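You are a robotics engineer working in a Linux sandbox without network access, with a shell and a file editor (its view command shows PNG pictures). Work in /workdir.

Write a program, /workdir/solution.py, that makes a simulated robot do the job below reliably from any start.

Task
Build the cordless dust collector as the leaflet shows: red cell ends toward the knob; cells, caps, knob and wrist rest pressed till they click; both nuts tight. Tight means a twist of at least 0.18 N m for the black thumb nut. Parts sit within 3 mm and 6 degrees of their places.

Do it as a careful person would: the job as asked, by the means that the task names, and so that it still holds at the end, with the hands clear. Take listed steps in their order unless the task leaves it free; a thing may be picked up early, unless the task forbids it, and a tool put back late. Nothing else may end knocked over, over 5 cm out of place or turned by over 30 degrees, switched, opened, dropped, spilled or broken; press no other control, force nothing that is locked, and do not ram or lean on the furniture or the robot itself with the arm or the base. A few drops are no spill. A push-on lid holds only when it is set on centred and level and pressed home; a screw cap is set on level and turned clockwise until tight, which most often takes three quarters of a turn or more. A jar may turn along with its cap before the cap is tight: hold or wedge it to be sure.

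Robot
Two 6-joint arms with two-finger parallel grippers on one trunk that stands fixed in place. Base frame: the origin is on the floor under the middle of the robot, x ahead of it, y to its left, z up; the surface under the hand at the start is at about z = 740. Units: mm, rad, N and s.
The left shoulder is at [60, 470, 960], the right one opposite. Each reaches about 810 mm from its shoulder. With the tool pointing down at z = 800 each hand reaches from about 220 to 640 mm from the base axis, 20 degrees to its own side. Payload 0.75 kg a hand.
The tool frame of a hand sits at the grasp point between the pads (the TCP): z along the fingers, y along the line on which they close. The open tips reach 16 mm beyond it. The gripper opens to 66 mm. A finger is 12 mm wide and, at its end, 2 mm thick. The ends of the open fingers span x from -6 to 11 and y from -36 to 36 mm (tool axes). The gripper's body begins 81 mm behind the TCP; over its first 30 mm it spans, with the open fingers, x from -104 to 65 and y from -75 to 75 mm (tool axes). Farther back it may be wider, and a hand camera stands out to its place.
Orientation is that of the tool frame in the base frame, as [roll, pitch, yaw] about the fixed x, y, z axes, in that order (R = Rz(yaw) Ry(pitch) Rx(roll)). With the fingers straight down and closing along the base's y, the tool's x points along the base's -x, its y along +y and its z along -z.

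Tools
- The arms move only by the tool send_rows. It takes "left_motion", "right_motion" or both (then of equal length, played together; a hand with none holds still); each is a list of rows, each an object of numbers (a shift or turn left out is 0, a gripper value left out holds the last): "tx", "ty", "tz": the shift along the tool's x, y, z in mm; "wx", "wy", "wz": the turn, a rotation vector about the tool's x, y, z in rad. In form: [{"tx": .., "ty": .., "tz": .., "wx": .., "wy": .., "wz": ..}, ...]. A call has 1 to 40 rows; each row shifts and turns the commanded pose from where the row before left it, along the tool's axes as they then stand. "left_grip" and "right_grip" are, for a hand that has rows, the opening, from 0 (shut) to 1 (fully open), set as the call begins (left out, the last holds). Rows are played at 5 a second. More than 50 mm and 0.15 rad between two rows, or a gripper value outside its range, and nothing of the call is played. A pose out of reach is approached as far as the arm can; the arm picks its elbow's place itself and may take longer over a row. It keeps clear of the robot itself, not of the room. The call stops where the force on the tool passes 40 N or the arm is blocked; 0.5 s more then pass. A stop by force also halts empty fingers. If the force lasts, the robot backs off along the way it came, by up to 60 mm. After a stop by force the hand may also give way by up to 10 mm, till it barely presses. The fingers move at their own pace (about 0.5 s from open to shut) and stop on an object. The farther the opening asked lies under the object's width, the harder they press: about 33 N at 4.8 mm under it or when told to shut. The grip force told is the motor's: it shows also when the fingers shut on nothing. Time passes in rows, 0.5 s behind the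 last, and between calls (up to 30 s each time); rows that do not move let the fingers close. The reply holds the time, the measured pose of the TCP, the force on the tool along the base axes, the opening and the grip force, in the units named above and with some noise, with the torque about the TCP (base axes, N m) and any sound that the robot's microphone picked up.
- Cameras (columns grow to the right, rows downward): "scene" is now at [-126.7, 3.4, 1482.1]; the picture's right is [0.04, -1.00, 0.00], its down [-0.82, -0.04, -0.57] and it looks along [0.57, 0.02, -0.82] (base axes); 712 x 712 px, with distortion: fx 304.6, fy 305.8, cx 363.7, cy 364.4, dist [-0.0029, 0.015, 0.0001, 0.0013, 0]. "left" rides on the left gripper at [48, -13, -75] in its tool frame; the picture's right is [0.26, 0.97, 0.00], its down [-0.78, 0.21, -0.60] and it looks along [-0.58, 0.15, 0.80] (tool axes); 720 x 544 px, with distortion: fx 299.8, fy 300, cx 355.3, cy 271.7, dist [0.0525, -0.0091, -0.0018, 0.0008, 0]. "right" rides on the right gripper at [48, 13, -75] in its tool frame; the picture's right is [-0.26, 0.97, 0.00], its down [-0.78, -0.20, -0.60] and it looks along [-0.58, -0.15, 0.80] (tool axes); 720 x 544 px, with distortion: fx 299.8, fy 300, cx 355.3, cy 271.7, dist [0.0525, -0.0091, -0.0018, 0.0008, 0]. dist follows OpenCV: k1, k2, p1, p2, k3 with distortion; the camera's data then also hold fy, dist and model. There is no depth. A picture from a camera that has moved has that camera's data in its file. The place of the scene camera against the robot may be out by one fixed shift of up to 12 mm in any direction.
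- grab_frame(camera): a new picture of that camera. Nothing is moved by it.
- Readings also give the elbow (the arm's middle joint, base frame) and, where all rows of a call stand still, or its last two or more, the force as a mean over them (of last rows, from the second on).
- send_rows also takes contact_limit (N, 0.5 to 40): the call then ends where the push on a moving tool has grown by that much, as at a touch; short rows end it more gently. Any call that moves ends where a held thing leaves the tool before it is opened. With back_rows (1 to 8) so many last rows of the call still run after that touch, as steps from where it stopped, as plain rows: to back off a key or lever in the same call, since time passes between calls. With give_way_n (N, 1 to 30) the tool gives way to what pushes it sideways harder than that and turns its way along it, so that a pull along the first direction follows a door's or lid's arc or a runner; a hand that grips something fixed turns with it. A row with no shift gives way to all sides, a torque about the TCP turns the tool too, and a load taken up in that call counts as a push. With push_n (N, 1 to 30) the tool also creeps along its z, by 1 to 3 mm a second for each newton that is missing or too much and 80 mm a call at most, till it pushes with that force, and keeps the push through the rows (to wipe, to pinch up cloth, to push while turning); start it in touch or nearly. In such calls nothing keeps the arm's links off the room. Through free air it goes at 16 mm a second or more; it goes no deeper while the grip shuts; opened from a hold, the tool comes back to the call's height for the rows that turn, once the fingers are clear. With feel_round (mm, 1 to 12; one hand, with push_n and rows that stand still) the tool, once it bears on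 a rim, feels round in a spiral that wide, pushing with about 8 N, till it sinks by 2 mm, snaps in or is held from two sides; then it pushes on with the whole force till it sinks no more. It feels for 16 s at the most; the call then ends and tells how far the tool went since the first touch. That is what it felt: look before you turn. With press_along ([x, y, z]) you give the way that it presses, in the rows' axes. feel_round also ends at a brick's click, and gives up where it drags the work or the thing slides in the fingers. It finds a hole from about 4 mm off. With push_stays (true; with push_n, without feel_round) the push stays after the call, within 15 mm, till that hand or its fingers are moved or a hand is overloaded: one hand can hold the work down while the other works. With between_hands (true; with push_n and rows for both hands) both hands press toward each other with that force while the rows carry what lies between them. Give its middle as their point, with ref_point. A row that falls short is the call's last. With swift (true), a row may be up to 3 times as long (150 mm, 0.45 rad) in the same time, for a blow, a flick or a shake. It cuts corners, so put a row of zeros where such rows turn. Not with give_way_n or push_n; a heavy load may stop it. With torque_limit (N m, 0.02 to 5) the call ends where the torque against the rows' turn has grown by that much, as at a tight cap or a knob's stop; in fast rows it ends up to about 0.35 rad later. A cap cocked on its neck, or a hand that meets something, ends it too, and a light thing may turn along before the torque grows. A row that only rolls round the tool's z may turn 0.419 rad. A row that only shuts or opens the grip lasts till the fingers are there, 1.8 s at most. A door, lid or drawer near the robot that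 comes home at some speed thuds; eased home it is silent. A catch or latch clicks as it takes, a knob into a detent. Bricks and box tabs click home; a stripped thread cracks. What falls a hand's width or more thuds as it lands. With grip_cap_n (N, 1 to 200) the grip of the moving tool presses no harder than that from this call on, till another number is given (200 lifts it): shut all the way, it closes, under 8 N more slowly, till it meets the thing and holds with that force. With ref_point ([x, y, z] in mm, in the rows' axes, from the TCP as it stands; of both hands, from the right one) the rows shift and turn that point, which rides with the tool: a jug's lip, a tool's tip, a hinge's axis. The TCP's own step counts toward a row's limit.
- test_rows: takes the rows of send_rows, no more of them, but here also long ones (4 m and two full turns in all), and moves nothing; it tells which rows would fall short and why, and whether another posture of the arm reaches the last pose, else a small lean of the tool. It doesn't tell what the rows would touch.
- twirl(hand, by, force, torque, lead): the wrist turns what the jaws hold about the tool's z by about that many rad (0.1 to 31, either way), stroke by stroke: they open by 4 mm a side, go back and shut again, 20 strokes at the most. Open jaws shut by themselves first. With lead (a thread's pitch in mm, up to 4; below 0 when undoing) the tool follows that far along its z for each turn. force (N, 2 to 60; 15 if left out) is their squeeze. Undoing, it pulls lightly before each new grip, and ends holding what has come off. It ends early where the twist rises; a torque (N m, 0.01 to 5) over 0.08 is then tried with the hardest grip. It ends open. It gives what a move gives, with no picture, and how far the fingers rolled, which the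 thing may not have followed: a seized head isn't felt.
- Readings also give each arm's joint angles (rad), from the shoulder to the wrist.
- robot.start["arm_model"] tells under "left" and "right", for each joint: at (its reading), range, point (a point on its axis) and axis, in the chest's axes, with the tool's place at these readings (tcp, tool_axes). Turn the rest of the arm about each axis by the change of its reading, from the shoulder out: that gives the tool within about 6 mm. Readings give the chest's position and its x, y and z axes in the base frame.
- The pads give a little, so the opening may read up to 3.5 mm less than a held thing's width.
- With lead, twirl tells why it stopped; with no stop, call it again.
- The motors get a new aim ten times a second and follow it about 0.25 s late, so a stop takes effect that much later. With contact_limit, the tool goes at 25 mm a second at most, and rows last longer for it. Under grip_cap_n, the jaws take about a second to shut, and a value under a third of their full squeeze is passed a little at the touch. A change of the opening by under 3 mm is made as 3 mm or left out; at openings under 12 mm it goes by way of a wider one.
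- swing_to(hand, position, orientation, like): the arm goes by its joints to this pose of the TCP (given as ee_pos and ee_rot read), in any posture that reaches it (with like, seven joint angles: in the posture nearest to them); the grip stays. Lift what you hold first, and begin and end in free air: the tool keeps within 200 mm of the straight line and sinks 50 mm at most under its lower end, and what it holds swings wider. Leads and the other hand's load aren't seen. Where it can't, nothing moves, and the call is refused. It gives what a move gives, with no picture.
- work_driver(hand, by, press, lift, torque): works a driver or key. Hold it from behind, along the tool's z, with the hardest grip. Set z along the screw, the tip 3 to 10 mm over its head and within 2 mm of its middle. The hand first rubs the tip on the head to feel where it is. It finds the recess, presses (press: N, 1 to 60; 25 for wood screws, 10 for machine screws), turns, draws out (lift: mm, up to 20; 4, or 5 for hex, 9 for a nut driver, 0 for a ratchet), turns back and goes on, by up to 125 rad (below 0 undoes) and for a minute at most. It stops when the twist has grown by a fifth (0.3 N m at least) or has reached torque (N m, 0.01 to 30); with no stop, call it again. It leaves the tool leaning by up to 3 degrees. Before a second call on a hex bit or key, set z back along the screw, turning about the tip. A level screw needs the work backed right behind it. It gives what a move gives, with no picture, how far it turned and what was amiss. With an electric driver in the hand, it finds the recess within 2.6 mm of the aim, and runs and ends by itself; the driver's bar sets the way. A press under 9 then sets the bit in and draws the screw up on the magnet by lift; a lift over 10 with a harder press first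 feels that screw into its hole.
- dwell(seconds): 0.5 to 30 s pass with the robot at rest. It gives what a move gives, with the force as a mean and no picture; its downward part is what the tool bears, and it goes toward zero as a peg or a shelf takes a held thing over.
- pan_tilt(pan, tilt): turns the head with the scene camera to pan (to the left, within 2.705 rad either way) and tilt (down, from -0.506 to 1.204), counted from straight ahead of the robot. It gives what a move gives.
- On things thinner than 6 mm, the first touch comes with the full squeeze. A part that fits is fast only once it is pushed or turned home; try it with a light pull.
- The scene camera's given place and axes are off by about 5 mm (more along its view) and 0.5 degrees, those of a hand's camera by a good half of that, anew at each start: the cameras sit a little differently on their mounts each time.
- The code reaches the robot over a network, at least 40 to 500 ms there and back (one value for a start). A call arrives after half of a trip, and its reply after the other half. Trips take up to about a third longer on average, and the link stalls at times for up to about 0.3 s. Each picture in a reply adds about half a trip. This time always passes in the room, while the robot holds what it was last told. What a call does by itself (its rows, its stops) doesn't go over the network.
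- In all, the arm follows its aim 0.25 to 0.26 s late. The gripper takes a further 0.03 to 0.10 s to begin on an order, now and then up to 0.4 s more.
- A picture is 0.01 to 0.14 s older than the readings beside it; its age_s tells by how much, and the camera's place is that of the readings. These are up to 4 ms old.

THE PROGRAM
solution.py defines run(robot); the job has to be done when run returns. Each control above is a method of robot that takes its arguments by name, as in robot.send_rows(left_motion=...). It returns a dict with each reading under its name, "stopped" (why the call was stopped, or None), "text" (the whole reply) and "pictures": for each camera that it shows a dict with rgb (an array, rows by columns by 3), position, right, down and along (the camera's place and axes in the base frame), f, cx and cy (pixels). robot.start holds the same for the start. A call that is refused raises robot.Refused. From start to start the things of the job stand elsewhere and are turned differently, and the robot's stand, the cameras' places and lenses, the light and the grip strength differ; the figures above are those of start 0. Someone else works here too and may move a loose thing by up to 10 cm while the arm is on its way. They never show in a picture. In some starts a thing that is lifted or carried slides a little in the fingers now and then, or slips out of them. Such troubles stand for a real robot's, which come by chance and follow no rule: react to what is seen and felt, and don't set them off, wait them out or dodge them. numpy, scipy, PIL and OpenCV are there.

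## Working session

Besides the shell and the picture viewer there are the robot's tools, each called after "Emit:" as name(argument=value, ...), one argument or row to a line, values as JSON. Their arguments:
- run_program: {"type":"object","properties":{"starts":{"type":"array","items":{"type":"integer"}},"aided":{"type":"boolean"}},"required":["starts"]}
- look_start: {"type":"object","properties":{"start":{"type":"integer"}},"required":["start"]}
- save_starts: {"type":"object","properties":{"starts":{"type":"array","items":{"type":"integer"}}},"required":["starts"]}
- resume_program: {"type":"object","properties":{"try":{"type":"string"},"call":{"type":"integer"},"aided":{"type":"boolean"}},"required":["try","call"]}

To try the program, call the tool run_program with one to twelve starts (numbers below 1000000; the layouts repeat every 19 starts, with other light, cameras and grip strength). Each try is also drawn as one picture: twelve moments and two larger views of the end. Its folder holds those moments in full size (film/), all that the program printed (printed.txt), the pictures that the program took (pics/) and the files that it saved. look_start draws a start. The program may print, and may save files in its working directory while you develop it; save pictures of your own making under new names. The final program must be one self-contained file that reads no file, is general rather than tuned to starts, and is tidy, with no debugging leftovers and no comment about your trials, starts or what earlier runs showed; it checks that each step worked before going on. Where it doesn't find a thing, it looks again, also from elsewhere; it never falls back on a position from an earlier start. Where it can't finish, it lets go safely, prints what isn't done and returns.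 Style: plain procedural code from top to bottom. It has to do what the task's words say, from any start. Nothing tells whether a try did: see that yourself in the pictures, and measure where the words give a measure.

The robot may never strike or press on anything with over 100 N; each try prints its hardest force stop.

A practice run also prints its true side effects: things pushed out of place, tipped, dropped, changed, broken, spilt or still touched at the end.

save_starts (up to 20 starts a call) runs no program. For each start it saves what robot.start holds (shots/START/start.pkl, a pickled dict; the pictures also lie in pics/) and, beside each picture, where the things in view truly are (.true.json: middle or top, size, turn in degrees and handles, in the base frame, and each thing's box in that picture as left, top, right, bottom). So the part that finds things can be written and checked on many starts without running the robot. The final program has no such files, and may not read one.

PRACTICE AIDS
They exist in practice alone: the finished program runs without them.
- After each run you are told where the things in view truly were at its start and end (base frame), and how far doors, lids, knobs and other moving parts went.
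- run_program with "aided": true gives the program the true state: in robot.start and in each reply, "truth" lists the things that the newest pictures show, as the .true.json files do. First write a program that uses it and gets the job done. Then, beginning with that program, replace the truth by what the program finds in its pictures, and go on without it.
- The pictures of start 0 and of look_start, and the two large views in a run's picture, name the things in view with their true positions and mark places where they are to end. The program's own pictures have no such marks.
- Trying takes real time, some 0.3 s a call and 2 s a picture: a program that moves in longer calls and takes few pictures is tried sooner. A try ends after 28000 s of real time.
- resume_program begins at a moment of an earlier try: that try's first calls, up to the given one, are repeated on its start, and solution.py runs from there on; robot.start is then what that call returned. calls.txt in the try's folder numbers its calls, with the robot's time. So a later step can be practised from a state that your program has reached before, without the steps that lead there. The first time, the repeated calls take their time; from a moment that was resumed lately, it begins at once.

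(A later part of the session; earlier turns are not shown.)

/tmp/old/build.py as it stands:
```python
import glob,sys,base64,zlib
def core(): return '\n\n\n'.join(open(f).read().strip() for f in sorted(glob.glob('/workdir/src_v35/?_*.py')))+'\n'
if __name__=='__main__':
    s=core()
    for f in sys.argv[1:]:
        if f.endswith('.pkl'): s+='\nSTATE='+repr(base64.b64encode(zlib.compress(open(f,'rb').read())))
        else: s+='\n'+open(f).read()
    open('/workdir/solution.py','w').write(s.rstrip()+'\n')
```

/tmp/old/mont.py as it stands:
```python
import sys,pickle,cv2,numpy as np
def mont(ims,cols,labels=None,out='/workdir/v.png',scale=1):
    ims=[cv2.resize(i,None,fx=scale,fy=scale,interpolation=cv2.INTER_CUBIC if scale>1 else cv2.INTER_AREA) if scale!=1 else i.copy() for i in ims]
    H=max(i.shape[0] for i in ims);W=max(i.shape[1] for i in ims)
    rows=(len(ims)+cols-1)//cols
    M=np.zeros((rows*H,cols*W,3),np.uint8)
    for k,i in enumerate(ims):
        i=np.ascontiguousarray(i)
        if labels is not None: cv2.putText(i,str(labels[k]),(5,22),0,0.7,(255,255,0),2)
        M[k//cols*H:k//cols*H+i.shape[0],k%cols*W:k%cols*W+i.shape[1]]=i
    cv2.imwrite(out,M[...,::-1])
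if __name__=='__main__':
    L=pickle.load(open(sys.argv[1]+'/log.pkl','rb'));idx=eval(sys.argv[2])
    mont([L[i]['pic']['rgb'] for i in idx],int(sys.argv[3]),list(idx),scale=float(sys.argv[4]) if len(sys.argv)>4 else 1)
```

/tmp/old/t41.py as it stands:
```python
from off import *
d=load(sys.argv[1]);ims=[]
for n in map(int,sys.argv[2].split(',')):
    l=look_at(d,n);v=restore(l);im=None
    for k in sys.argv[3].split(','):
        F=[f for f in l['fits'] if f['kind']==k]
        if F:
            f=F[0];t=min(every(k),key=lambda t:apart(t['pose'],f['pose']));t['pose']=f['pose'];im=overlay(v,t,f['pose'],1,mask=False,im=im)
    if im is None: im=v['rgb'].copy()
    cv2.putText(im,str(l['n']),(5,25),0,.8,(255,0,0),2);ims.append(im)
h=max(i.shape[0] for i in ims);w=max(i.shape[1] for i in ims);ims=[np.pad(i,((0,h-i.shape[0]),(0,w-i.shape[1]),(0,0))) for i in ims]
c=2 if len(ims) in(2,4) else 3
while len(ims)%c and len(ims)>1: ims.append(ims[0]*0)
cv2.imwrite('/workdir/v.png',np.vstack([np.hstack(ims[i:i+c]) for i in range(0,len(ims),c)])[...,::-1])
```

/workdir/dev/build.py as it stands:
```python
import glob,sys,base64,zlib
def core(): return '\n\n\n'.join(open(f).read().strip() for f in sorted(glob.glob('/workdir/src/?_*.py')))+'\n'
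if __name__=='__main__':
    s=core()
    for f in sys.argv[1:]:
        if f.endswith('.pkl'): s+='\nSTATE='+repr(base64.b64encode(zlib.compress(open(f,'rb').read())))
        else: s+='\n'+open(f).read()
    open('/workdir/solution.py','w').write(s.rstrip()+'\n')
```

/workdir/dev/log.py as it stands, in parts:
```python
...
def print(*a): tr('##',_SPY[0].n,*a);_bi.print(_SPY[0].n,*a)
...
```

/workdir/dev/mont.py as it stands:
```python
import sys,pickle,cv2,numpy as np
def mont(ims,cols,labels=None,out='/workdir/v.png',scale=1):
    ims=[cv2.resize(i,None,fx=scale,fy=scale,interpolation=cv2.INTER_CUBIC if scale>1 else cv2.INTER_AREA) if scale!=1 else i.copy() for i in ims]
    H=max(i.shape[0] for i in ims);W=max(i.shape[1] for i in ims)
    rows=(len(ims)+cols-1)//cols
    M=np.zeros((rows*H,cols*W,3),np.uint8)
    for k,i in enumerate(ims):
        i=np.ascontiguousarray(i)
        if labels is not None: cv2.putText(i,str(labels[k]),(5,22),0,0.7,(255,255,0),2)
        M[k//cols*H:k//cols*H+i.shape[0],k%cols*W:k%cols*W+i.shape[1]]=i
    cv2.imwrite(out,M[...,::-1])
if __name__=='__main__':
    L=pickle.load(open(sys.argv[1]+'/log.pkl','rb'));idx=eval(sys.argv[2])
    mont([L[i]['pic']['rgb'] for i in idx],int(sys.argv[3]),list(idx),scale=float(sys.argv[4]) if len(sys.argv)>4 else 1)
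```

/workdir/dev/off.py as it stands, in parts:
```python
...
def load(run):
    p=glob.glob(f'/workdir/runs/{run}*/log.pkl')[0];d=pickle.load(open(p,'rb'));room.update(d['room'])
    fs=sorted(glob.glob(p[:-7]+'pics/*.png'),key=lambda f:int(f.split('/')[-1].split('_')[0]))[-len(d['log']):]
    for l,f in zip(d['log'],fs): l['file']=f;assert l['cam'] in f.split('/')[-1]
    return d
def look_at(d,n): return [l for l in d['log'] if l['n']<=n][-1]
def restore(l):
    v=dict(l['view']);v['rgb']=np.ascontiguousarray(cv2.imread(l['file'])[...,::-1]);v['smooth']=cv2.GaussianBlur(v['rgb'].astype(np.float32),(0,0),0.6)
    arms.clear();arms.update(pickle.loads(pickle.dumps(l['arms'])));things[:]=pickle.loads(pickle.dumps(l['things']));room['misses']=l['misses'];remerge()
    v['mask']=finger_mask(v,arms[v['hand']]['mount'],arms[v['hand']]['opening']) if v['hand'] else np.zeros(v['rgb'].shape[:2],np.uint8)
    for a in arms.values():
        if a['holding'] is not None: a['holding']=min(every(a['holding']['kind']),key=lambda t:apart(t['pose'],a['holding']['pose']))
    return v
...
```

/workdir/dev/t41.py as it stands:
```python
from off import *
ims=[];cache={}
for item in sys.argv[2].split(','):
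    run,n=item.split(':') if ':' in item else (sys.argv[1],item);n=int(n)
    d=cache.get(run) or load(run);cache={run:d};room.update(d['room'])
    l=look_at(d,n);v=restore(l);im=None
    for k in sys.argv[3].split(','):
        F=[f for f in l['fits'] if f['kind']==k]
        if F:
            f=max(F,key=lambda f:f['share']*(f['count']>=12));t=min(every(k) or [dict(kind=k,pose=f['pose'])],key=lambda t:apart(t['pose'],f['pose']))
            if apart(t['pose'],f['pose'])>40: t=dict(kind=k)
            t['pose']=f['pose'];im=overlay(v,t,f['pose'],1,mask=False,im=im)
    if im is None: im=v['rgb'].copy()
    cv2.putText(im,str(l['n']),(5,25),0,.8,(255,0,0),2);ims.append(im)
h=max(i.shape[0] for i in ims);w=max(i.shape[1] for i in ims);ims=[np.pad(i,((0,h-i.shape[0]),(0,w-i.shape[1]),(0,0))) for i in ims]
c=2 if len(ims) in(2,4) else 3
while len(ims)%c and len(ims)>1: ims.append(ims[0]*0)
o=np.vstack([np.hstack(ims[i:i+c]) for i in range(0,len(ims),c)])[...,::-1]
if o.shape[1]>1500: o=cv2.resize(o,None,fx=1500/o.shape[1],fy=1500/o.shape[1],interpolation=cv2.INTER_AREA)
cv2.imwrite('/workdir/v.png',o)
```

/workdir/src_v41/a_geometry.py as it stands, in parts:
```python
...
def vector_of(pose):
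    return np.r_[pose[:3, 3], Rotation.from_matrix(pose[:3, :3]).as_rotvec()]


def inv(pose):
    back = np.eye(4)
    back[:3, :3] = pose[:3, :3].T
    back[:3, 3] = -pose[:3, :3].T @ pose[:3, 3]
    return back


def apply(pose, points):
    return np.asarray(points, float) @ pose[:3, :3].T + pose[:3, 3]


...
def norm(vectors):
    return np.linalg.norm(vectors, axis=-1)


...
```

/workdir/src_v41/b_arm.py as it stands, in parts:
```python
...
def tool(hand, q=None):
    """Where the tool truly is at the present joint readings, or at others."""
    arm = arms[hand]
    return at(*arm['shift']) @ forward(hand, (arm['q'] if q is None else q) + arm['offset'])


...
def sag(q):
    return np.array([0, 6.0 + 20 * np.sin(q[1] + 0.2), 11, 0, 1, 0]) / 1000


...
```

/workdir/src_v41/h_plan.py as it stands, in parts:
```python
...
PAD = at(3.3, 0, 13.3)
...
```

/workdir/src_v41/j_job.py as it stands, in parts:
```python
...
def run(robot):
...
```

View /workdir/v.png

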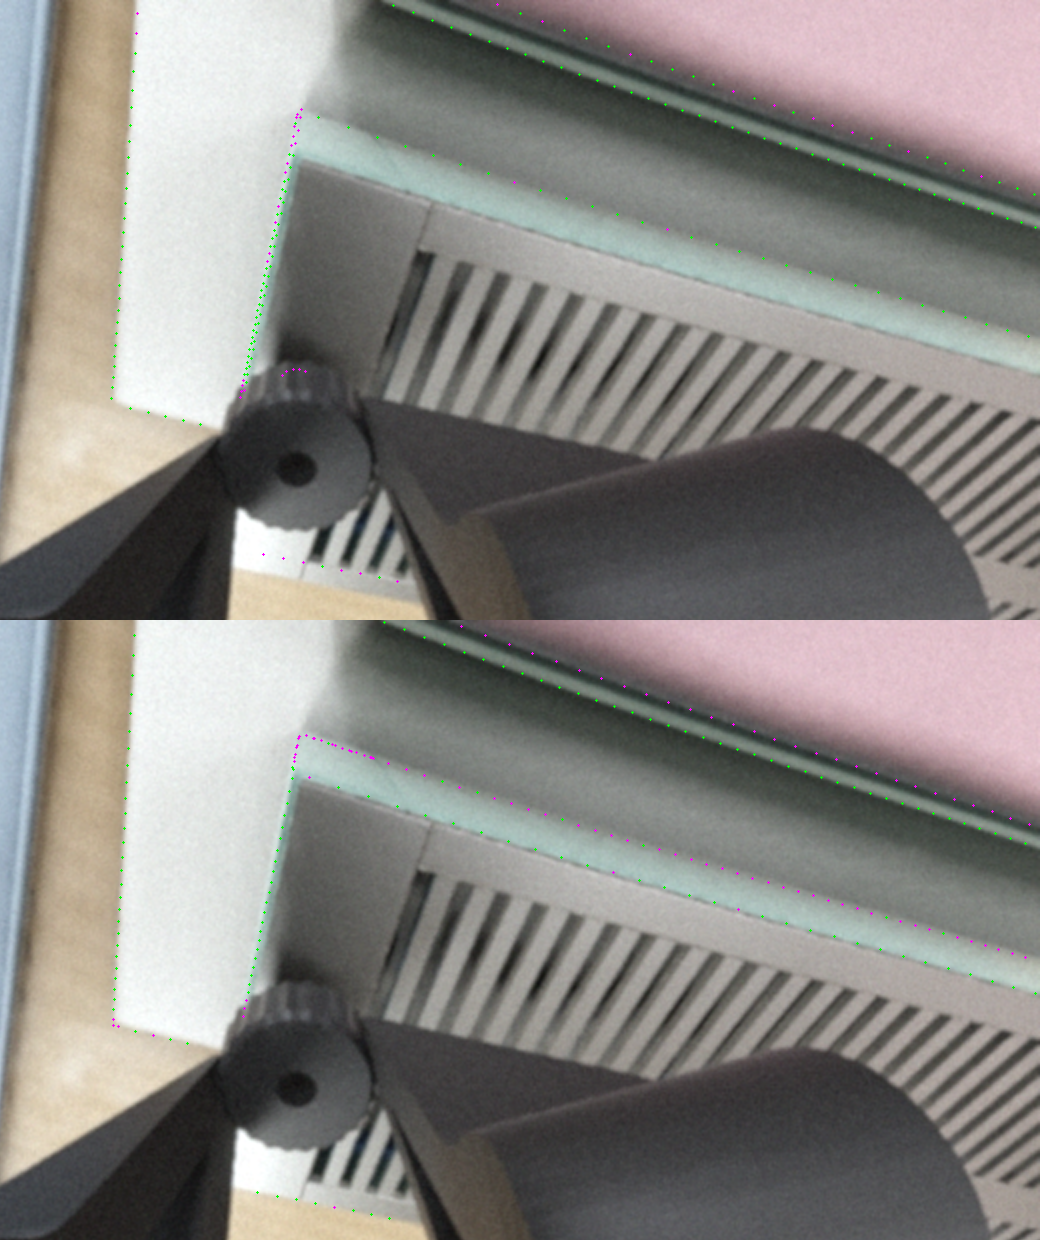

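```bash
cd /workdir/dev; cat > t54.py <<'EOF'
from off import *
for p in sorted(glob.glob('/workdir/runs/04[01]_*/log.pkl')+glob.glob('/workdir/runs/03[89]_*/log.pkl')):
    d=pickle.load(open(p,'rb'));run=p.split('/')[-2]
    if run.endswith('68'): continue
    for i,l in enumerate(d['log']):
        F=[f for f in l['fits'] if f['kind']=='base']
        if len(F)==2 and l['cam']!='scene' and not(run=='041_start65' and l['n']>640):
            a,b=F;parts=[t for t in l['things'] if t['kind']=='base'][0].get('parts',[])
            j=vector_of(inv(a['pose'])@b['pose'])
            cam=l['view']['camera'][:3,3];pt=apply(inv(a['pose']),[cam[0],cam[1],760]).clip([-145,-90,0],[145,90,0])
            jump=norm(apply(b['pose'],pt)-apply(a['pose'],pt))
            if b['share']>a['share'] and jump>1.2:
                print(run,l['n'],l['cam'],len(parts),f"{a['share']:.2f}/{a['count']} -> {b['share']:.2f}/{b['count']} jump {jump:.1f}",j[:3].round(1),'ACC' if b['share']>.6 else '')
EOF
python3 t54.py
```

```text
038_start41 39 left 0 0.08/21 -> 0.95/272 jump 16.7 [-11.8  -7.3   0.1] ACC
038_start43 42 left 0 0.20/66 -> 0.94/297 jump 6.5 [-5.3 -3.9  2.4] ACC
038_start43 423 right 14 0.55/98 -> 0.74/124 jump 4.4 [-4.4 -0.1 -0.3] ACC
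038_start45 456 right 8 0.04/11 -> 0.06/17 jump 28.7 [ 15.5 -18.4   0.9] 
038_start45 470 right 8 0.05/22 -> 0.24/86 jump 35.8 [ 19.4 -29.2   0.2] 
038_start45 526 right 8 0.32/90 -> 0.50/140 jump 2.9 [-2.1 -0.1  1.7] 
038_start45 540 right 8 0.02/11 -> 0.03/11 jump 24.2 [ 11.2 -21.2   0.4] 
038_start45 544 right 8 0.07/32 -> 0.09/42 jump 25.6 [17.3 10.1  0.3] 
038_start45 548 right 8 0.08/34 -> 0.09/38 jump 25.3 [18.3  9.5 -0. ] 
038_start46 40 left 0 0.44/135 -> 0.98/291 jump 2.2 [ 1.6  0.9 -0.7] ACC
038_start46 54 left 0 0.15/38 -> 0.82/205 jump 4.8 [ 1.7  5.1 -1.8] ACC
038_start49 82 right 1 0.40/125 -> 0.81/277 jump 2.4 [-1.8  0.5  0.4] ACC
038_start49 622 left 8 0.30/100 -> 0.75/241 jump 4.3 [1.6 1.3 0.2] ACC
038_start49 891 left 8 0.11/52 -> 0.85/403 jump 23.6 [22.6 10.  -0.2] ACC
038_start49 930 left 9 0.29/61 -> 0.81/168 jump 4.5 [ 1.9  1.6 -1.6] ACC
038_start49 1283 left 16 0.15/21 -> 0.81/125 jump 10.9 [ 8.1  6.3 -0.3] ACC
038_start50 43 left 0 0.44/133 -> 0.92/271 jump 2.2 [-0.8 -0.7  0.3] ACC
038_start51 43 left 0 0.35/139 -> 0.90/332 jump 1.7 [ 2.2  1.  -0.5] ACC
039_start50 1127 right 15 0.31/63 -> 0.45/110 jump 23.3 [ -8.1 -18.2  -0.8] 
039_start50 1331 left 15 0.28/26 -> 0.52/78 jump 10.9 [-6.7  5.1  0.8] 
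039_start50 1336 right 15 0.30/95 -> 0.75/214 jump 7.0 [-3.6  4.1  1.1] ACC
040_start57 42 left 0 0.40/156 -> 0.93/369 jump 2.5 [2.2 1.  0.1] ACC
040_start57 596 left 15 0.19/54 -> 0.50/127 jump 16.6 [-16.5  14.2  -0.1] 
040_start58 42 left 0 0.11/42 -> 0.94/361 jump 6.6 [-12.7  -5.4  -0.1] ACC
040_start58 466 left 14 0.56/60 -> 0.64/68 jump 2.0 [-0.9  1.3  1.2] ACC
040_start59 41 left 0 0.19/78 -> 0.95/415 jump 13.2 [12.6  3.5 -1. ] ACC
040_start59 382 left 11 0.35/135 -> 0.89/362 jump 3.8 [ 2.1  1.4 -0.6] ACC
040_start61 348 right 11 0.39/132 -> 0.86/296 jump 6.9 [-5.4  7.9 -0.4] ACC
040_start63 46 left 0 0.19/63 -> 0.91/305 jump 6.5 [ 5.4 -3.6 -0.6] ACC
040_start63 369 right 7 0.45/99 -> 0.88/181 jump 2.2 [-2.1  0.  -0.4] ACC
040_start63 617 left 14 0.55/68 -> 0.58/45 jump 28.7 [-19.9 -18.1   1.9] 
040_start63 713 left 14 0.17/26 -> 0.81/130 jump 9.8 [ 0.4 -5.7  0.2] ACC
040_start66 481 right 14 0.65/84 -> 0.76/100 jump 2.3 [-0.3 -2.2 -1.5] ACC
040_start71 44 left 0 0.39/151 -> 0.90/341 jump 2.0 [1.9 0.8 0.2] ACC
040_start72 45 right 0 0.07/26 -> 0.95/308 jump 5.4 [-1.9 -6.3  0.2] ACC
040_start73 426 left 13 0.67/48 -> 0.67/49 jump 7.8 [-7.8 -0.  -0. ] ACC
040_start73 440 right 14 0.42/38 -> 0.85/75 jump 7.0 [ 6.8  1.  -0.9] ACC
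040_start73 457 left 14 0.66/71 -> 0.75/83 jump 2.5 [-0.7 -1.2 -1.8] ACC
040_start75 45 right 0 0.31/126 -> 0.97/385 jump 9.0 [ 2.3  4.8 -0.4] ACC
041_start60 44 left 0 0.14/46 -> 0.96/324 jump 10.3 [-9.3 -4.9  0.5] ACC
041_start60 123 right 2 0.49/178 -> 0.83/303 jump 2.5 [ 0.2 -0.2 -0.3] ACC
041_start62 131 right 2 0.50/153 -> 0.78/240 jump 2.7 [ 0.2 -0.1 -0.3] ACC
041_start64 442 right 14 0.33/27 -> 0.82/69 jump 5.0 [1.3 3.9 2.4] ACC
041_start64 580 right 15 0.58/125 -> 0.60/137 jump 3.2 [ 0.1 -3.  -0.7] ACC
041_start64 587 right 15 0.51/105 -> 0.59/128 jump 2.7 [ 0.3  1.9 -2.3] 
041_start65 637 left 14 0.56/55 -> 0.69/69 jump 22.3 [22.2 -0.1 -0. ] ACC
041_start67 42 left 0 0.09/35 -> 0.96/380 jump 11.2 [-12.7  -2.9  -0.7] ACC
041_start67 123 right 2 0.42/114 -> 0.78/206 jump 3.0 [-1.3 -1.1  0.4] ACC
041_start67 544 left 14 0.65/53 -> 0.90/78 jump 1.8 [-0.8  1.6  0.7] ACC
041_start69 41 left 0 0.19/59 -> 0.86/273 jump 8.8 [-3.8 -4.8  2. ] ACC
041_start69 98 right 1 0.26/72 -> 0.92/243 jump 8.5 [-2.7 -5.1  0.8] ACC
041_start69 381 left 11 0.49/135 -> 0.66/186 jump 2.3 [ 1.3 -1.6 -0.1] ACC
041_start69 520 left 14 0.46/46 -> 0.51/53 jump 3.2 [ 2.1  1.1 -0.5] 
041_start70 42 left 0 0.31/105 -> 0.99/334 jump 4.8 [ 3.8  2.  -0.4] ACC
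041_start70 707 right 15 0.62/178 -> 0.66/186 jump 1.3 [ 0.3 -0.4  0.8] ACC
041_start74 101 left 0 0.31/84 -> 0.90/242 jump 2.8 [-1.1  2.1  1.1] ACC
041_start74 612 left 14 0.24/88 -> 0.68/265 jump 6.7 [-0.1  2.9  2. ] ACC
041_start74 660 right 15 0.54/129 -> 0.54/130 jump 1.5 [ 0.3 -0.1 -1.3] 
041_start76 42 left 0 0.45/173 -> 0.95/366 jump 2.4 [2.1 0.9 0. ] ACC
041_start80 364 right 11 0.43/102 -> 0.87/213 jump 5.9 [-4.4  6.  -0.7] ACC
041_start80 413 left 12 0.65/53 -> 0.69/56 jump 5.7 [-5.7 -0.2 -0.3] ACC
041_start80 415 left 12 0.65/75 -> 0.69/70 jump 6.4 [6.3 0.5 0.8] ACC
041_start80 453 left 13 0.56/41 -> 0.59/42 jump 3.3 [-3.4 -0.5 -0.5] 
041_start80 522 right 14 0.41/47 -> 0.86/104 jump 6.1 [ 0.1 -6.3  0.5] ACC
041_start80 555 right 14 0.69/66 -> 0.78/73 jump 1.6 [0.5 1.5 0.9] ACC
041_start82 710 left 14 0.38/62 -> 0.89/154 jump 6.4 [ 0.2 -6.1  0.1] ACC
```

```bash
cd /workdir/runs; for s in 60 67 70 80 69; do echo "=== $s"; grep -B4 -A1 '^## .*\(nut\|reach\)' 041_start$s/trace.txt | cut -c1-200; done
```

```text
=== 60
  push 4 426 [0.1 1.1 0.0] -> [0.3 1.1 0.0] F [-5.0 6.6 8.6]
  off_seat 431 grille 2.1 0.93/293 [0.7 0.9 1.5 0.7 -0.0 0.1] 
CP 431 install grille
PLAN nut cost 1.5 right lean 21 along 0 [425.8 -342.8] ->  [94.5 40.0] call 431 t 725.0
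## 441 Trying again: the fingers did not get down beside the nut.
PLAN nut cost 1.7 right lean 21 along 0 [426.2 -344.8] ->  [94.5 40.0] call 446 t 760.8
=== 67
STROKE left 32 1.33
  base 0.92/90 [2.1 -0.4 0.6 -0.3 -0.0 -0.2]
 grasp 503 [-2.0 -0.1 -1.8 -0.2 0.2 -0.3] 24.7
  stroke 504 h 6.2 0.83/45 turned 1.26 False tq 0.09 moved [0.8 2.1 -0.9] base [490.4 0.8 -1.6]
## 516 Trying again: the fingers did not get down beside the nut.
STROKE left 32 1.33
=== 70
  push 4 479 [-1.1 1.7 0.2] -> [-1.3 1.2 0.1] F [0.0 1.2 11.2]
  off_seat 484 grille 2.1 0.97/304 [-0.2 -0.3 1.2 -0.5 -0.2 -0.0] 
CP 484 install grille
PLAN nut cost 5.1 right lean 15 along 0 [501.6 -364.9] -> stop [-130.5 40.0] call 484 t 759.4
## 493 Trying again: the fingers did not get down beside the nut.
PLAN nut cost 6.7 right lean 15 along 0 [356.2 -366.8] -> stop [-130.5 40.0] call 498 t 788.2
--
 grasp 638 [0.7 -1.4 0.9 -0.2 0.0 0.0] 24.2
  stroke 640 h -0.8 0.79/41 turned 0.13 True tq 0.5 0.56 moved [0.1 0.4 -0.8] base [337.7 82.8 -79.5]
CP 642 install nut
PLAN nut cost 10.4 right lean 8 along 0 [501.4 -365.7] ->  [94.5 40.0] call 642 t 1131.7
## 653 Trying again: the fingers did not get down beside the nut.
PLAN nut cost 18.3 right lean 8 along 0 [501.5 -365.4] ->  [94.5 40.0] call 658 t 1163.9
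## 668 Trying again: the fingers did not get down beside the nut.
PLAN nut cost 18.5 right lean 15 along 0 [501.0 -365.3] ->  [94.5 40.0] call 673 t 1194.1
## 684 Trying again: the fingers did not get down beside the nut.
PLAN nut cost 19.2 right lean 15 along 0 [501.6 -365.2] ->  [94.5 40.0] call 689 t 1226.0
=== 80
 grasp 499 [1.1 0.2 0.9 0.1 -0.3 -0.4] 24.0
  stroke 500 h 5.8 0.80/39 turned 1.53 False tq 0.13 moved [-1.5 -2.3 -1.6] base [433.8 9.3 175.3]
 grasp 509 [0.0 0.4 0.9 0.3 -0.1 -0.2] 24.4
  stroke 510 h 5.1 0.63/31 turned 1.55 False tq 0.12 moved [1.4 -3.5 -1.7] base [435.3 10.0 175.5]
## 515 Trying again: a pose is out of reach.
  base 0.76/236 [1.2 4.4 -1.2 -0.1 -0.2 0.0]
--
 grasp 683 [-0.0 -0.9 1.1 -0.3 0.1 -0.1] 24.4
  stroke 684 h 2.1 0.76/37 turned 1.48 False tq 0.14 moved [-0.6 0.8 -1.6] base [433.3 3.7 173.7]
 grasp 694 [-0.2 -1.1 -1.5 0.0 -0.0 -0.3] 24.8
  stroke 695 h 2.0 0.78/39 turned 1.47 False tq 0.17 moved [-1.4 1.4 -1.4] base [433.6 3.5 173.5]
## 705 Trying again: the fingers did not get down beside the nut.
STROKE right 21 1.2600000000000002
=== 69
PLAN nut cost 2.8 right lean 8 along 0 [514.1 -357.1] -> stop [94.5 40.0] call 478 t 814.1
 grasp 488 [0.1 -0.2 0.4 0.0 -0.0 -0.1] 24.6
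PLAN nut cost 0.2 left lean 8 along 0 [358.6 38.1] ->  [94.5 40.0] call 498 t 849.0
 notice 501 nut False 0.39/13 [358.6 38.1 833.5] [0.0 0.0 0.0] tilt 1.0
## 501 Trying again: the nut is not where it was.
 confirm 507 nut True 0.81/17 [358.6 38.1 833.5] [3.2 1.2 0.5] tilt 1.0
```

```bash
cd /workdir/runs; for s in 62 69 70 74 76 80; do echo "=== $s"; grep -B6 -A3 '^## .*\(rotor\|cell\|grille\)' 041_start$s/trace.txt | cut -c1-200; done
```

```text
=== 62
CP 92 install rotor
PLAN rotor cost 2.6 right lean 27 along 0 [688.0 -206.0] ->  [-86.0 40.0] call 92 t 163.9
 notice 95 rotor True 0.69/120 [688.0 -206.0 740.0] [7.7 -2.9 1.6] tilt 0.0
 replan
PLAN rotor cost 2.7 right lean 32 along 0 [695.7 -208.9] ->  [-86.0 40.0] call 95 t 169.1
 notice 98 rotor True 0.70/107 [695.7 -208.9 741.6] [0.7 0.1 -0.6] tilt 0.0
## 105 Trying again: the fingers did not get down beside the rotor.
PLAN rotor cost 10.7 right lean 32 along 0 [696.4 -208.7] ->  [-86.0 40.0] call 110 t 193.6
 notice 113 rotor True 0.70/118 [696.4 -208.7 741.1] [-0.2 0.2 0.0] tilt 0.0
  held 0.61/88 [-0.2 -0.1 -0.6 -0.2 -0.1 0.3]
=== 69
  base 0.92/243 [-3.8 -5.1 -0.1 -0.1 0.1 1.2]
  at [-0.0 0.7 -0.9 -1.2 0.9 0.0]
  push 4 99 [-0.0 0.7 -0.9] -> [-0.9 0.5 -1.0] F [3.2 -3.2 22.7]
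  off_seat 104 rotor inf 0.52/50 [0.2 -0.2 -0.3 -0.3 -0.6 -1.4] 
  off_seat 107 rotor inf 0.50/38 [-0.2 0.5 1.3 0.5 -0.1 2.5] 
  off_seat 109 rotor inf 0.49/38 [-0.5 -0.2 1.2 -0.4 0.7 2.0] 
## 109 Trying again: the rotor is not home.
PLAN rotor cost 0.1 right lean 1 along 0 [412.9 -26.3] ->  [-18.0 40.0] call 113 t 245.7
  push 5 130 [1.4 -0.4 25.0] -> [1.2 -0.5 25.0] F [7.0 6.5 12.0]
  TEXT 131 the right : [-2.9, 0.1, -25.1] | row 3 (right hand): sank
=== 70
  held 0.93/64 [0.0 -0.0 0.1 -0.0 4.3 0.0]
  push 5 290 [0.4 0.2 8.1] -> [0.2 0.0 5.6] F [-0.4 -1.0 8.0]
  TEXT 291 the right : [0.0, 0.1, -1.8] | heard: snap | row 3 (right hand): sank
CP 295 install cell
PLAN cell cost 5.7 right lean 15 along 15 [400.0 -310.0] -> stop [56.0 -54.0] call 295 t 473.2
 notice 299 cell True 1.00/75 [400.0 -310.0 756.0] [-1.3 8.2 2.4] tilt 0.0
## 305 Trying again: the fingers did not shut on the cell.
PLAN cell cost 1.1 right lean 0 along 0 [398.7 -301.8] ->  [56.0 -54.0] call 310 t 504.0
 grasp 319 [0.5 0.5 1.2 0.2 -0.2 0.1] 16.4
  push 5 330 [0.5 -0.8 7.4] -> [0.3 -1.0 5.5] F [-2.0 -5.2 5.9]
=== 74
  TEXT 62 the right : [0.4, -0.1, -1.1]
  at [0.4 -0.0 -1.0 0.2 0.3 0.0]
  push 4 64 [0.4 -0.0 -1.0] -> [-1.3 -0.9 -1.8] F [-2.4 -3.3 14.4]
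  off_seat 69 rotor inf 0.38/37 [0.1 0.3 -0.6 0.0 -0.5 1.6] 
  off_seat 72 rotor inf 0.47/35 [-0.7 0.4 0.4 0.7 -0.3 2.0] 
  off_seat 74 rotor inf 0.48/32 [-0.7 0.0 -0.2 -0.2 0.2 1.8] 
## 74 Trying again: the rotor is not home.
PLAN rotor cost 0.0 left lean 0 along 0 [420.0 78.2] ->  [50.0 40.0] call 78 t 194.0
 grasp 87 [-0.2 1.3 -2.5 0.6 0.1 -0.2] 24.1
  push 5 99 [2.6 0.3 24.9] -> [2.6 0.4 24.9] F [-0.1 2.0 8.7]
--
  TEXT 128 the right : [-2.7, -1.5, -25.4] | row 3 (right hand): sank
  at [-0.3 -0.2 0.3 -1.9 0.6 0.0]
  push 4 130 [-0.3 -0.2 0.3] -> [-1.1 -0.7 -0.6] F [4.4 7.5 9.3]
  off_seat 135 rotor 0.6 0.81/82 [0.6 0.1 -0.2 -0.0 -0.5 6.7] 
CP 135 install rotor
PLAN rotor cost 1.2 right lean 21 along 0 [634.0 -180.0] ->  [-86.0 40.0] call 135 t 290.6
## 142 Trying again: the fingers did not shut on the rotor.
PLAN rotor cost 2.0 right lean 27 along 0 [641.3 -180.5] ->  [-86.0 40.0] call 147 t 317.1
 notice 150 rotor False 0.04/7 [641.3 -180.5 741.9] [0.0 0.0 0.0] tilt 0.0
## 150 Trying again: the rotor is not where it was.
 confirm 158 rotor False 0.11/13 [641.3 -180.5 741.9] [0.0 0.0 0.0] tilt 0.0
 confirm 162 rotor True 0.84/109 [640.0 -246.0 740.0] [1.6 0.4 1.9] tilt 0.0
 SEARCHED 162 rotor ['[641.6 -245.6 741.9]']
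=== 76
  push 5 385 [-0.1 0.6 23.9] -> [-0.4 2.6 18.7] F [-0.3 0.7 2.0]
  push 4 388 [1.0 -0.5 0.9] -> [1.1 -0.5 0.8] F [-0.5 0.1 8.7]
  off_seat 392 filter 1.3 1.00/105 [0.7 1.0 0.5 -0.0 -0.2 0.1] 
CP 392 install filter
PLAN grille cost 0.1 left lean 0 along 0 [312.0 360.0] ->  [-18.0 40.0] call 392 t 528.6
 notice 394 grille False 0.37/160 [312.0 360.0 752.0] [0.0 0.0 0.0] tilt 0.0
## 394 Trying again: the grille is not where it was.
 confirm 401 grille True 0.94/368 [312.0 360.0 752.0] [12.9 4.4 -0.1] tilt 0.0
 SEARCHED 401 grille ['[324.9 364.4 751.9]']
PLAN grille cost 8.1 left lean 0 along 0 [324.9 364.4] ->  [-18.0 40.0] call 401 t 549.4
=== 80
  push 5 88 [-0.5 -0.1 22.5] -> [-0.6 -0.1 21.2] F [3.5 1.7 3.2]
  push 4 91 [-0.0 0.6 0.3] -> [0.0 0.7 0.1] F [3.2 2.2 8.0]
  off_seat 95 rotor 0.5 0.91/85 [-0.2 -0.3 0.4 0.2 -0.0 0.1] 
CP 95 install rotor
PLAN rotor cost 0.9 right lean 15 along 0 [682.0 -332.0] ->  [-18.0 40.0] call 95 t 158.2
 notice 98 rotor False 0.11/16 [682.0 -332.0 740.0] [0.0 0.0 0.0] tilt 0.0
## 98 Trying again: the rotor is not where it was.
 confirm 105 rotor False 0.23/24 [682.0 -332.0 740.0] [0.0 0.0 0.0] tilt 0.0
 confirm 109 rotor True 0.92/96 [746.0 -352.0 740.0] [1.4 1.0 2.5] tilt 0.0
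 SEARCHED 109 rotor ['[747.4 -351.0 742.5]']
```

```bash
cd /workdir/dev; python3 t41.py x 041_start69:104,041_start74:69,041_start70:645,041_start60:434,041_start67:509,041_start80:699 rotor,nut
```

```text
(no output)
```

View /workdir/v.png

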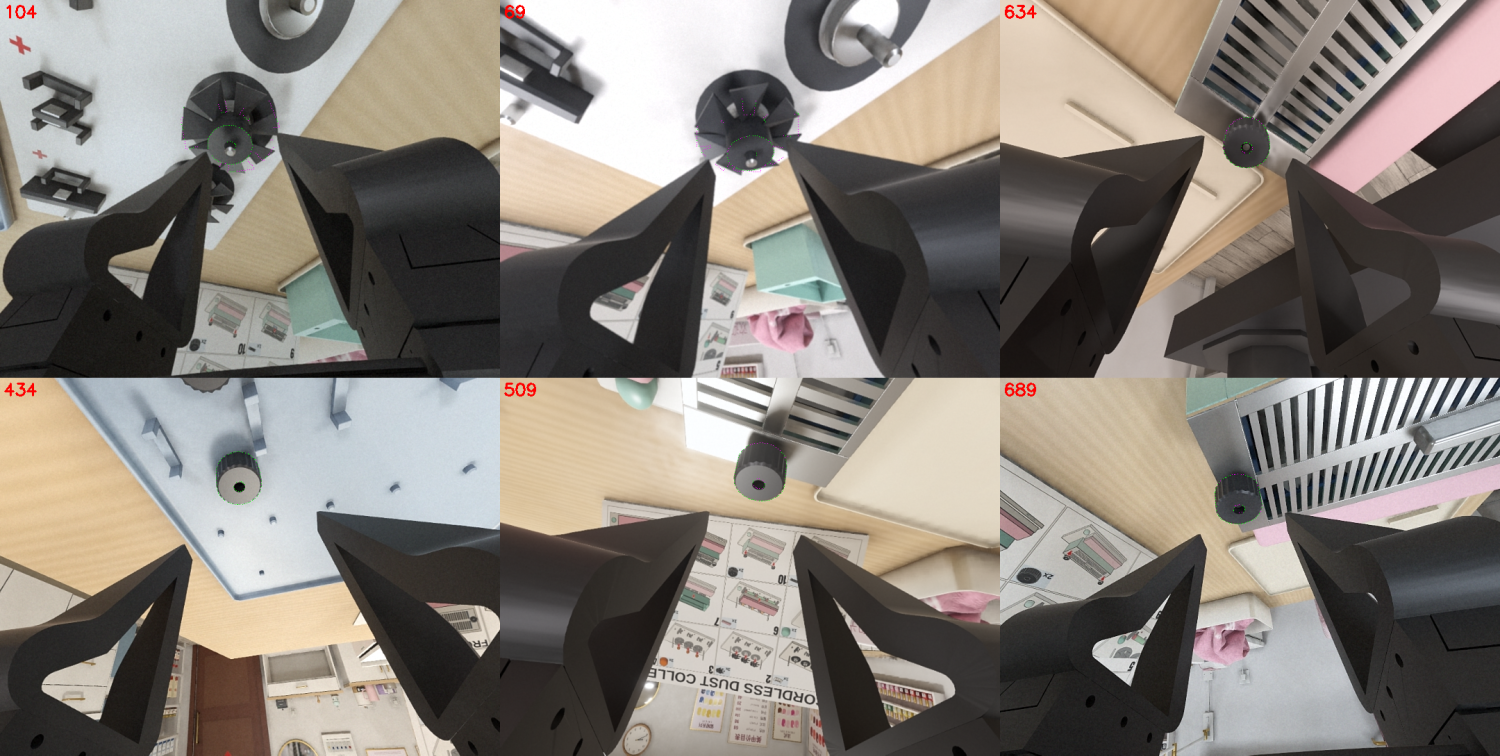

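```bash
cd /workdir/dev; cat > t55.py <<'EOF'
from off import *
for item in sys.argv[1:]:
    run,lo,hi=item.split(':');lo,hi=int(lo),int(hi);d=load(run);l=look_at(d,hi-1);restore(l)
    F=[f for f in l['fits'] if f['kind']=='nut'];nut=F[0]['pose'] if len(F)==1 else max(F[:2],key=share_of)['pose']
    print(item,'look',l['n'],'nut',nut[:3,3],[round(float(f['share']),2) for f in F])
    for p in d['plays']:
        if lo<=p['n']<=hi:
            h=p['hand'];t=tool(h,p['q'])@PAD;a=tool(h,p['aims'][-1]+sag(p['q']))@PAD
            print('  ',p['n'],h,'pad-nut',t[:3,3]-nut[:3,3],'aim',a[:3,3]-nut[:3,3],'F',p['force'],'trim',p['trim']*1000,'q2 %.2f'%p['q'][2], 'ydir',t[:2,1])
EOF
python3 t55.py 041_start67:509:516 041_start80:699:705 041_start65:553:558 041_start70:645:653 041_start60:434:441
```

```text
041_start67:509:516 look 509 nut [584.93  38.72 841.28] [0.71]
   510 left pad-nut [-1.79  2.66 20.75] aim [-4.65  1.   10.99] F [-5.3  7.   1.6] trim [0. 0. 0. 0. 0. 0.] q2 0.49 ydir [0.04 1.  ]
   511 left pad-nut [-1.13  2.25 23.07] aim [-2.86 -2.39 33.73] F [ 9.  -9.4 -3.4] trim [ 1.9  -2.89  1.24 -1.54 -2.64 -1.02] q2 0.50 ydir [0.05 1.  ]
   512 left pad-nut [-4.15  0.34 22.31] aim [-5.6  -3.08 17.71] F [-7.7  8.8 -0.7] trim [ 3.17  1.   -8.48  1.43  3.73  1.13] q2 0.51 ydir [0.04 1.  ]
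   513 left pad-nut [-1.77  0.99 25.18] aim [-1.73  0.22 19.09] F [-10.   11.8   0. ] trim [  2.98   6.74 -21.29  -1.8    9.31  -4.37] q2 0.47 ydir [0.04 1.  ]
   514 left pad-nut [-1.55 -1.4  15.45] aim [-1.32 -1.99 25.39] F [ 15.5 -16.4  -1.8] trim [ 2.98  2.25 -9.8   0.24  0.88 -3.77] q2 0.51 ydir [0.05 1.  ]
   515 left pad-nut [-1.08 -2.06 14.46] aim [-1.73 -0.91 12.08] F [-4.5  4.2  0.2] trim [ 2.98  2.25 -9.8   0.24  0.88 -3.77] q2 0.51 ydir [0.05 1.  ]
   516 left pad-nut [-3.98 -1.05 28.47] aim [-2.93 -0.95 27.83] F [-3.7  4.1 -0.9] trim [ 2.98  2.25 -9.8   0.24  0.88 -3.77] q2 0.47 ydir [0.05 1.  ]
041_start80:699:705 look 700 nut [558.78 -51.   837.59] [0.72]
   701 right pad-nut [-1.27 -5.13 18.39] aim [-4.53 -1.89 11.73] F [2.6 1.9 2. ] trim [0. 0. 0. 0. 0. 0.] q2 0.69 ydir [-0.99  0.15]
   702 right pad-nut [-0.23 -5.75 23.14] aim [-2.08 -0.73 19.36] F [-14.7 -10.2  -0.5] trim [  1.5    3.31 -16.89  -2.25  10.55   3.87] q2 0.67 ydir [-0.99  0.15]
   703 right pad-nut [-0.11 -2.73 26.31] aim [-3.06  2.41 21.44] F [-16.8 -12.1  -1.5] trim [  3.     4.81 -23.46   1.37  11.81   3.07] q2 0.64 ydir [-0.99  0.14]
   704 right pad-nut [ 3.26  0.12 28.88] aim [-1.71  1.42 23.19] F [6.6 4.5 2.2] trim [  4.5    0.85 -11.24  -1.74   1.95   4.24] q2 0.64 ydir [-0.99  0.14]
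   705 right pad-nut [ 1.8  -1.2  39.66] aim [ 1.71 -0.3  48.93] F [-5.3 -5.1 -3.4] trim [  4.5    0.85 -11.24  -1.74   1.95   4.24] q2 0.60 ydir [-0.99  0.15]
041_start65:553:558 look 555 nut [524.4   75.27 840.1 ] [0.79]
   553 left pad-nut [-3.96  0.71 33.08] aim [-4.76 -1.07 29.76] F [-6.8  7.4 -1.7] trim [ 4.09  3.13  0.51 -1.94  2.13  3.54] q2 0.49 ydir [-0.33  0.95]
   556 left pad-nut [-1.8  -1.46 22.5 ] aim [-4.59 -0.06 12.17] F [-0.4 -0.7  3.2] trim [0. 0. 0. 0. 0. 0.] q2 0.48 ydir [-0.33  0.95]
   557 left pad-nut [-0.12 -2.3  22.31] aim [-2.34 -1.39 20.52] F [ 7.9 -7.6  0.5] trim [ 1.5  -5.27  7.97 -1.02 -2.55  2.73] q2 0.50 ydir [-0.33  0.94]
   558 left pad-nut [-3.08 -0.02 27.92] aim [-5.15 -2.06 27.2 ] F [-9.2  8.1 -2.7] trim [ 1.5  -5.27  7.97 -1.02 -2.55  2.73] q2 0.45 ydir [-0.33  0.94]
041_start70:645:653 look 646 nut [ 501.5  -365.44  742.28] [1.0]
   645 right pad-nut [ 3.29 -2.76 53.02] aim [-3.34 -3.15 48.63] F [1.7 0.3 2.4] trim [-4.41 -6.78 -2.55  3.63  7.52 -1.11] q2 1.75 ydir [0.03 1.  ]
   647 right pad-nut [ 1.21 -3.48 23.8 ] aim [-5.39 -2.31 18.44] F [ 0.6 -0.4  2.8] trim [ -4.41 -10.47   4.89   1.86   4.15   1.11] q2 1.78 ydir [0.03 1.  ]
   648 right pad-nut [ 0.59 -2.84 22.76] aim [-1.37 -0.15 21.1 ] F [-7.1 -2.   1.8] trim [-2.91 -7.87  2.61  1.85  7.34  2.53] q2 1.77 ydir [0.03 1.  ]
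   649 right pad-nut [ 1.44  0.56 23.82] aim [-1.44  2.13 29.51] F [ 7.8  1.5 -5.4] trim [ 0.65 -8.58  4.57  1.85  3.87  2.05] q2 1.77 ydir [0.03 1.  ]
   650 right pad-nut [ 1.23  0.87 23.92] aim [-5.11 -0.04 21.28] F [ 1.  -0.8  0.8] trim [ 1.56 -8.42  7.4  -2.17  2.6   2.05] q2 1.77 ydir [0.02 1.  ]
   651 right pad-nut [ 0.3   2.31 14.83] aim [-7.35 -2.63  7.91] F [-1.5 -1.   8.5] trim [-0.73 -8.42  8.69  3.16  2.96 -3.67] q2 1.77 ydir [0.02 1.  ]
   652 right pad-nut [ 2.55  2.87 14.48] aim [-7.11 -3.64  2.24] F [-2.3 -0.8 16.8] trim [-0.73 -8.42  8.69  3.16  2.96 -3.67] q2 1.77 ydir [0.02 1.  ]
   653 right pad-nut [ 0.22  1.78 33.37] aim [ 2.15 -0.73 41.88] F [-0.2 -0.1 -5.5] trim [-0.73 -8.42  8.69  3.16  2.96 -3.67] q2 1.76 ydir [0.02 1.  ]
041_start60:434:441 look 437 nut [ 426.2  -344.78  743.66] [0.91]
   435 right pad-nut [  0.16   2.74 130.66] aim [  4.56   4.41 139.27] F [-1.1 -0.2 -6.5] trim [ 1.08 -0.35 -3.47  8.37  4.07 -6.52] q2 2.15 ydir [0.02 1.  ]
   436 right pad-nut [ 0.07  3.42 57.07] aim [-2.56  1.51 50.58] F [2.4 1.4 3.4] trim [  1.08  -1.87  -5.56   8.67   3.58 -12.25] q2 2.20 ydir [-0.73  0.68]
   438 right pad-nut [-0.55 -0.15 24.71] aim [-2.45 -1.28 18.07] F [-0.2 -0.2  2.1] trim [ 1.08  2.31 -6.71 -4.08  4.15  4.51] q2 2.21 ydir [-0.74  0.68]
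   439 right pad-nut [ 0.68  1.63 17.03] aim [ 2.95 -0.08 10.93] F [-9.3 -2.9 13.3] trim [-0.52  5.88 -6.71  2.51  6.24 -2.22] q2 2.20 ydir [-0.74  0.67]
   440 right pad-nut [ 4.25  2.63 17.25] aim [-4.09 -0.87  2.09] F [-6.6 -3.9 23. ] trim [-0.52  5.88 -6.71  2.51  6.24 -2.22] q2 2.20 ydir [-0.74  0.67]
   441 right pad-nut [-1.21  2.13 31.71] aim [-0.36  1.02 35.69] F [ 3.6  0.4 -5.1] trim [-0.52  5.88 -6.71  2.51  6.24 -2.22] q2 2.20 ydir [-0.74  0.68]
```

```bash
cd /workdir/dev; python3 t55.py 041_start70:486:493 041_start70:660:668 041_start70:676:684 041_start70:690:700; python3 t41.py 041_start70 487,646,662,692 nut
```

```text
041_start70:486:493 look 487 nut [ 501.36 -365.66  741.89] [1.0]
   486 right pad-nut [ 0.85 -2.51 53.96] aim [-4.44 -1.39 48.2 ] F [-0.7 -0.8  2.5] trim [-1.64 -9.63  4.89  2.64  1.23  3.  ] q2 1.88 ydir [0.03 1.  ]
   488 right pad-nut [ 1.11 -2.82 22.83] aim [-5.32 -0.98 17.81] F [-2.5 -1.5  3.5] trim [-1.64 -6.91  3.09  1.8   2.35  6.47] q2 1.88 ydir [0.03 1.  ]
   489 right pad-nut [ 3.84  0.35 24.65] aim [-0.19  3.09 30.36] F [ 7.   1.4 -4.8] trim [ 1.35 -9.27  4.59  4.62 -3.86  0.09] q2 1.88 ydir [0.02 1.  ]
   490 right pad-nut [-1.34 -0.58 22.89] aim [-5.76  0.92 23.95] F [ 6.1  0.3 -2.5] trim [ 2.97 -9.33  7.26  2.81  1.94  1.29] q2 1.89 ydir [0.03 1.  ]
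   491 right pad-nut [ 2.31 -0.02 16.28] aim [ 0.52  1.66 12.08] F [-5.6 -1.4  6.2] trim [ 3.02 -9.33  4.23  4.09  2.7  -2.68] q2 1.89 ydir [0.02 1.  ]
   492 right pad-nut [ 4.26  0.69 15.84] aim [-2.19  1.18  6.28] F [-7.4 -2.2 10.6] trim [ 3.02 -9.33  4.23  4.09  2.7  -2.68] q2 1.88 ydir [0.02 1.  ]
   493 right pad-nut [ 1.1   0.17 36.47] aim [ 2.97  4.35 43.66] F [ 0.  -0.6 -5.2] trim [ 3.02 -9.33  4.23  4.09  2.7  -2.68] q2 1.88 ydir [0.02 1.  ]
041_start70:660:668 look 661 nut [ 501.05 -365.32  742.18] [1.0]
   660 right pad-nut [ 7.64 -2.7  55.34] aim [-1.63 -5.77 49.82] F [2.1 0.3 2.5] trim [-9.88 -7.19 -4.93  0.86 10.11 -4.08] q2 1.73 ydir [0.03 1.  ]
   662 right pad-nut [ 2.76 -5.24 23.13] aim [-6.51 -5.41 18.21] F [ 1.9 -0.6  2.8] trim [ -9.88 -13.91  12.64  -0.43   0.43  -2.58] q2 1.77 ydir [0.06 1.  ]
   663 right pad-nut [-0.2  -4.54 22.36] aim [-5.3  -2.91 27.62] F [ 5.9  1.7 -4.2] trim [ -8.38 -14.32  14.44   3.25   1.34  -3.63] q2 1.77 ydir [0.06 1.  ]
   664 right pad-nut [ 1.92 -3.68 23.13] aim [ 0.65 -2.28 25.21] F [-5.1 -1.2  0.2] trim [ -6.88 -14.32  13.55  -0.9   -0.47   3.  ] q2 1.77 ydir [0.06 1.  ]
   665 right pad-nut [-0.33 -1.68 22.26] aim [-7.25 -1.56 23.41] F [ 5.6  1.  -1.6] trim [ -1.48 -14.32  14.67  -1.12   0.21   3.3 ] q2 1.77 ydir [0.05 1.  ]
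   666 right pad-nut [ 0.81 -0.14 15.03] aim [-5.7   0.19  9.1 ] F [-2.7 -0.8  7. ] trim [ -0.1  -14.32  14.26  -1.12  -0.89   3.3 ] q2 1.77 ydir [0.05 1.  ]
   667 right pad-nut [ 1.23  0.08 14.92] aim [-3.82 -0.96  5.9 ] F [-7.9 -3.1 12.2] trim [ -0.1  -14.32  14.26  -1.12  -0.89   3.3 ] q2 1.77 ydir [0.05 1.  ]
   668 right pad-nut [ 1.03  0.2  35.79] aim [ 1.51  0.33 43.31] F [ 1.5  0.6 -4.8] trim [ -0.1  -14.32  14.26  -1.12  -0.89   3.3 ] q2 1.77 ydir [0.05 1.  ]
041_start70:676:684 look 676 nut [ 501.58 -365.21  741.83] [0.88]
   677 right pad-nut [ 0.41  0.08 25.24] aim [-5.44 -4.65 18.62] F [0.6 0.1 1.9] trim [ -2.84 -12.68  11.26  -2.48   0.24  -1.2 ] q2 1.38 ydir [-0.68  0.73]
   678 right pad-nut [ 1.4   0.07 15.84] aim [-0.72 -2.26 12.33] F [-8.4 -2.1  2.6] trim [-2.84 -8.55  8.78 -2.46  1.99 -1.2 ] q2 1.37 ydir [-0.68  0.73]
   679 right pad-nut [ 1.9  -0.53 12.76] aim [-1.59 -1.78  5.28] F [-10.8  -4.3   9.6] trim [-2.84 -8.55  8.78 -2.46  1.99 -1.2 ] q2 1.37 ydir [-0.68  0.73]
   680 right pad-nut [ 2.04 -0.54 12.64] aim [-7.31 -1.96  0.57] F [ 4.5  0.  14.1] trim [-2.84 -4.    8.78 -2.46 -0.29 -0.84] q2 1.37 ydir [-0.68  0.73]
   681 right pad-nut [ 2.   -0.53 12.66] aim [-5.77 -1.43  0.25] F [-7.8 -2.6 11.9] trim [-2.84  1.3   8.6  -0.   -0.19 -0.84] q2 1.37 ydir [-0.68  0.73]
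   682 right pad-nut [ 2.07 -0.59 12.47] aim [-9.57 -1.62 -3.66] F [ 4.6  0.6 15.6] trim [-2.84  5.43  8.6   1.42 -0.19 -0.84] q2 1.37 ydir [-0.68  0.74]
   683 right pad-nut [ 1.97 -0.59 12.47] aim [-10.66  -1.92  -5.84] F [-2.7 -1.7 17.5] trim [-1.47  8.79 11.67  1.55 -3.7   0.66] q2 1.37 ydir [-0.68  0.74]
   684 right pad-nut [-0.93 -0.94 36.29] aim [-1.35 -0.09 41.35] F [ 4.4  1.8 -4.5] trim [-2.84 -8.55  8.78 -2.46  1.99 -1.2 ] q2 1.37 ydir [-0.68  0.73]
041_start70:690:700 look 695 nut [ 500.5  -365.05  741.56] [1.0]
   690 left pad-nut [-187.83  957.4   303.54] aim [-193.87  954.83  303.02] F [7.5 2.2 3.1] trim [ 0.92 -1.65 -3.29  0.64  5.68  1.89] q2 1.83 ydir [-0.43  0.9 ]
   691 right pad-nut [ 1.62 -0.85 54.58] aim [-3.68 -1.91 50.49] F [0.2 0.2 3. ] trim [ -3.12 -12.42   5.62  -2.39   3.32   4.27] q2 1.70 ydir [-1.    0.05]
   693 right pad-nut [  3.32  -0.62 136.02] aim [  2.55  -1.85 145.68] F [ 0.3 -0.1 -5.5] trim [-3.12 -9.24  1.68 -1.46  9.68  2.1 ] q2 1.62 ydir [-1.    0.05]
   694 right pad-nut [ 3.61 -2.37 54.92] aim [-3.77 -4.63 50.5 ] F [ 0.8 -0.2  3.2] trim [ -3.12 -11.77   8.82   0.26   4.03   0.27] q2 1.75 ydir [0.74 0.68]
   696 right pad-nut [  2.36  -1.1  134.1 ] aim [  1.85  -3.25 144.7 ] F [ 0.2  0.5 -4.6] trim [ -3.12 -12.75   9.88   3.47   5.47  -2.74] q2 1.68 ydir [0.73 0.68]
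   697 right pad-nut [-1.    1.95 53.2 ] aim [-6.95 -1.83 49.57] F [1.2 0.6 2.5] trim [ -3.12 -13.63  10.69  -1.78   5.19   3.56] q2 1.70 ydir [-1.    0.04]
   698 right pad-nut [-1.74  1.5  22.6 ] aim [-6.23 -3.01 19.6 ] F [-1.8  0.5  2.9] trim [ -3.12 -13.12   8.75  -1.84   6.98   1.68] q2 1.71 ydir [-1.    0.04]
   699 right pad-nut [-0.52  1.22 22.88] aim [-0.22 -2.82 31.9 ] F [ 4.5  1.2 -4.7] trim [ -4.62 -14.1    8.75   0.86   2.74   0.29] q2 1.71 ydir [-1.    0.04]
   700 right pad-nut [ 2.4   0.66 14.4 ] aim [ 1.03 -3.47 13.11] F [-5.8 -0.5  3.4] trim [ -5.95 -13.59   6.82  -1.15   4.93   2.07] q2 1.71 ydir [-1.    0.04]
```

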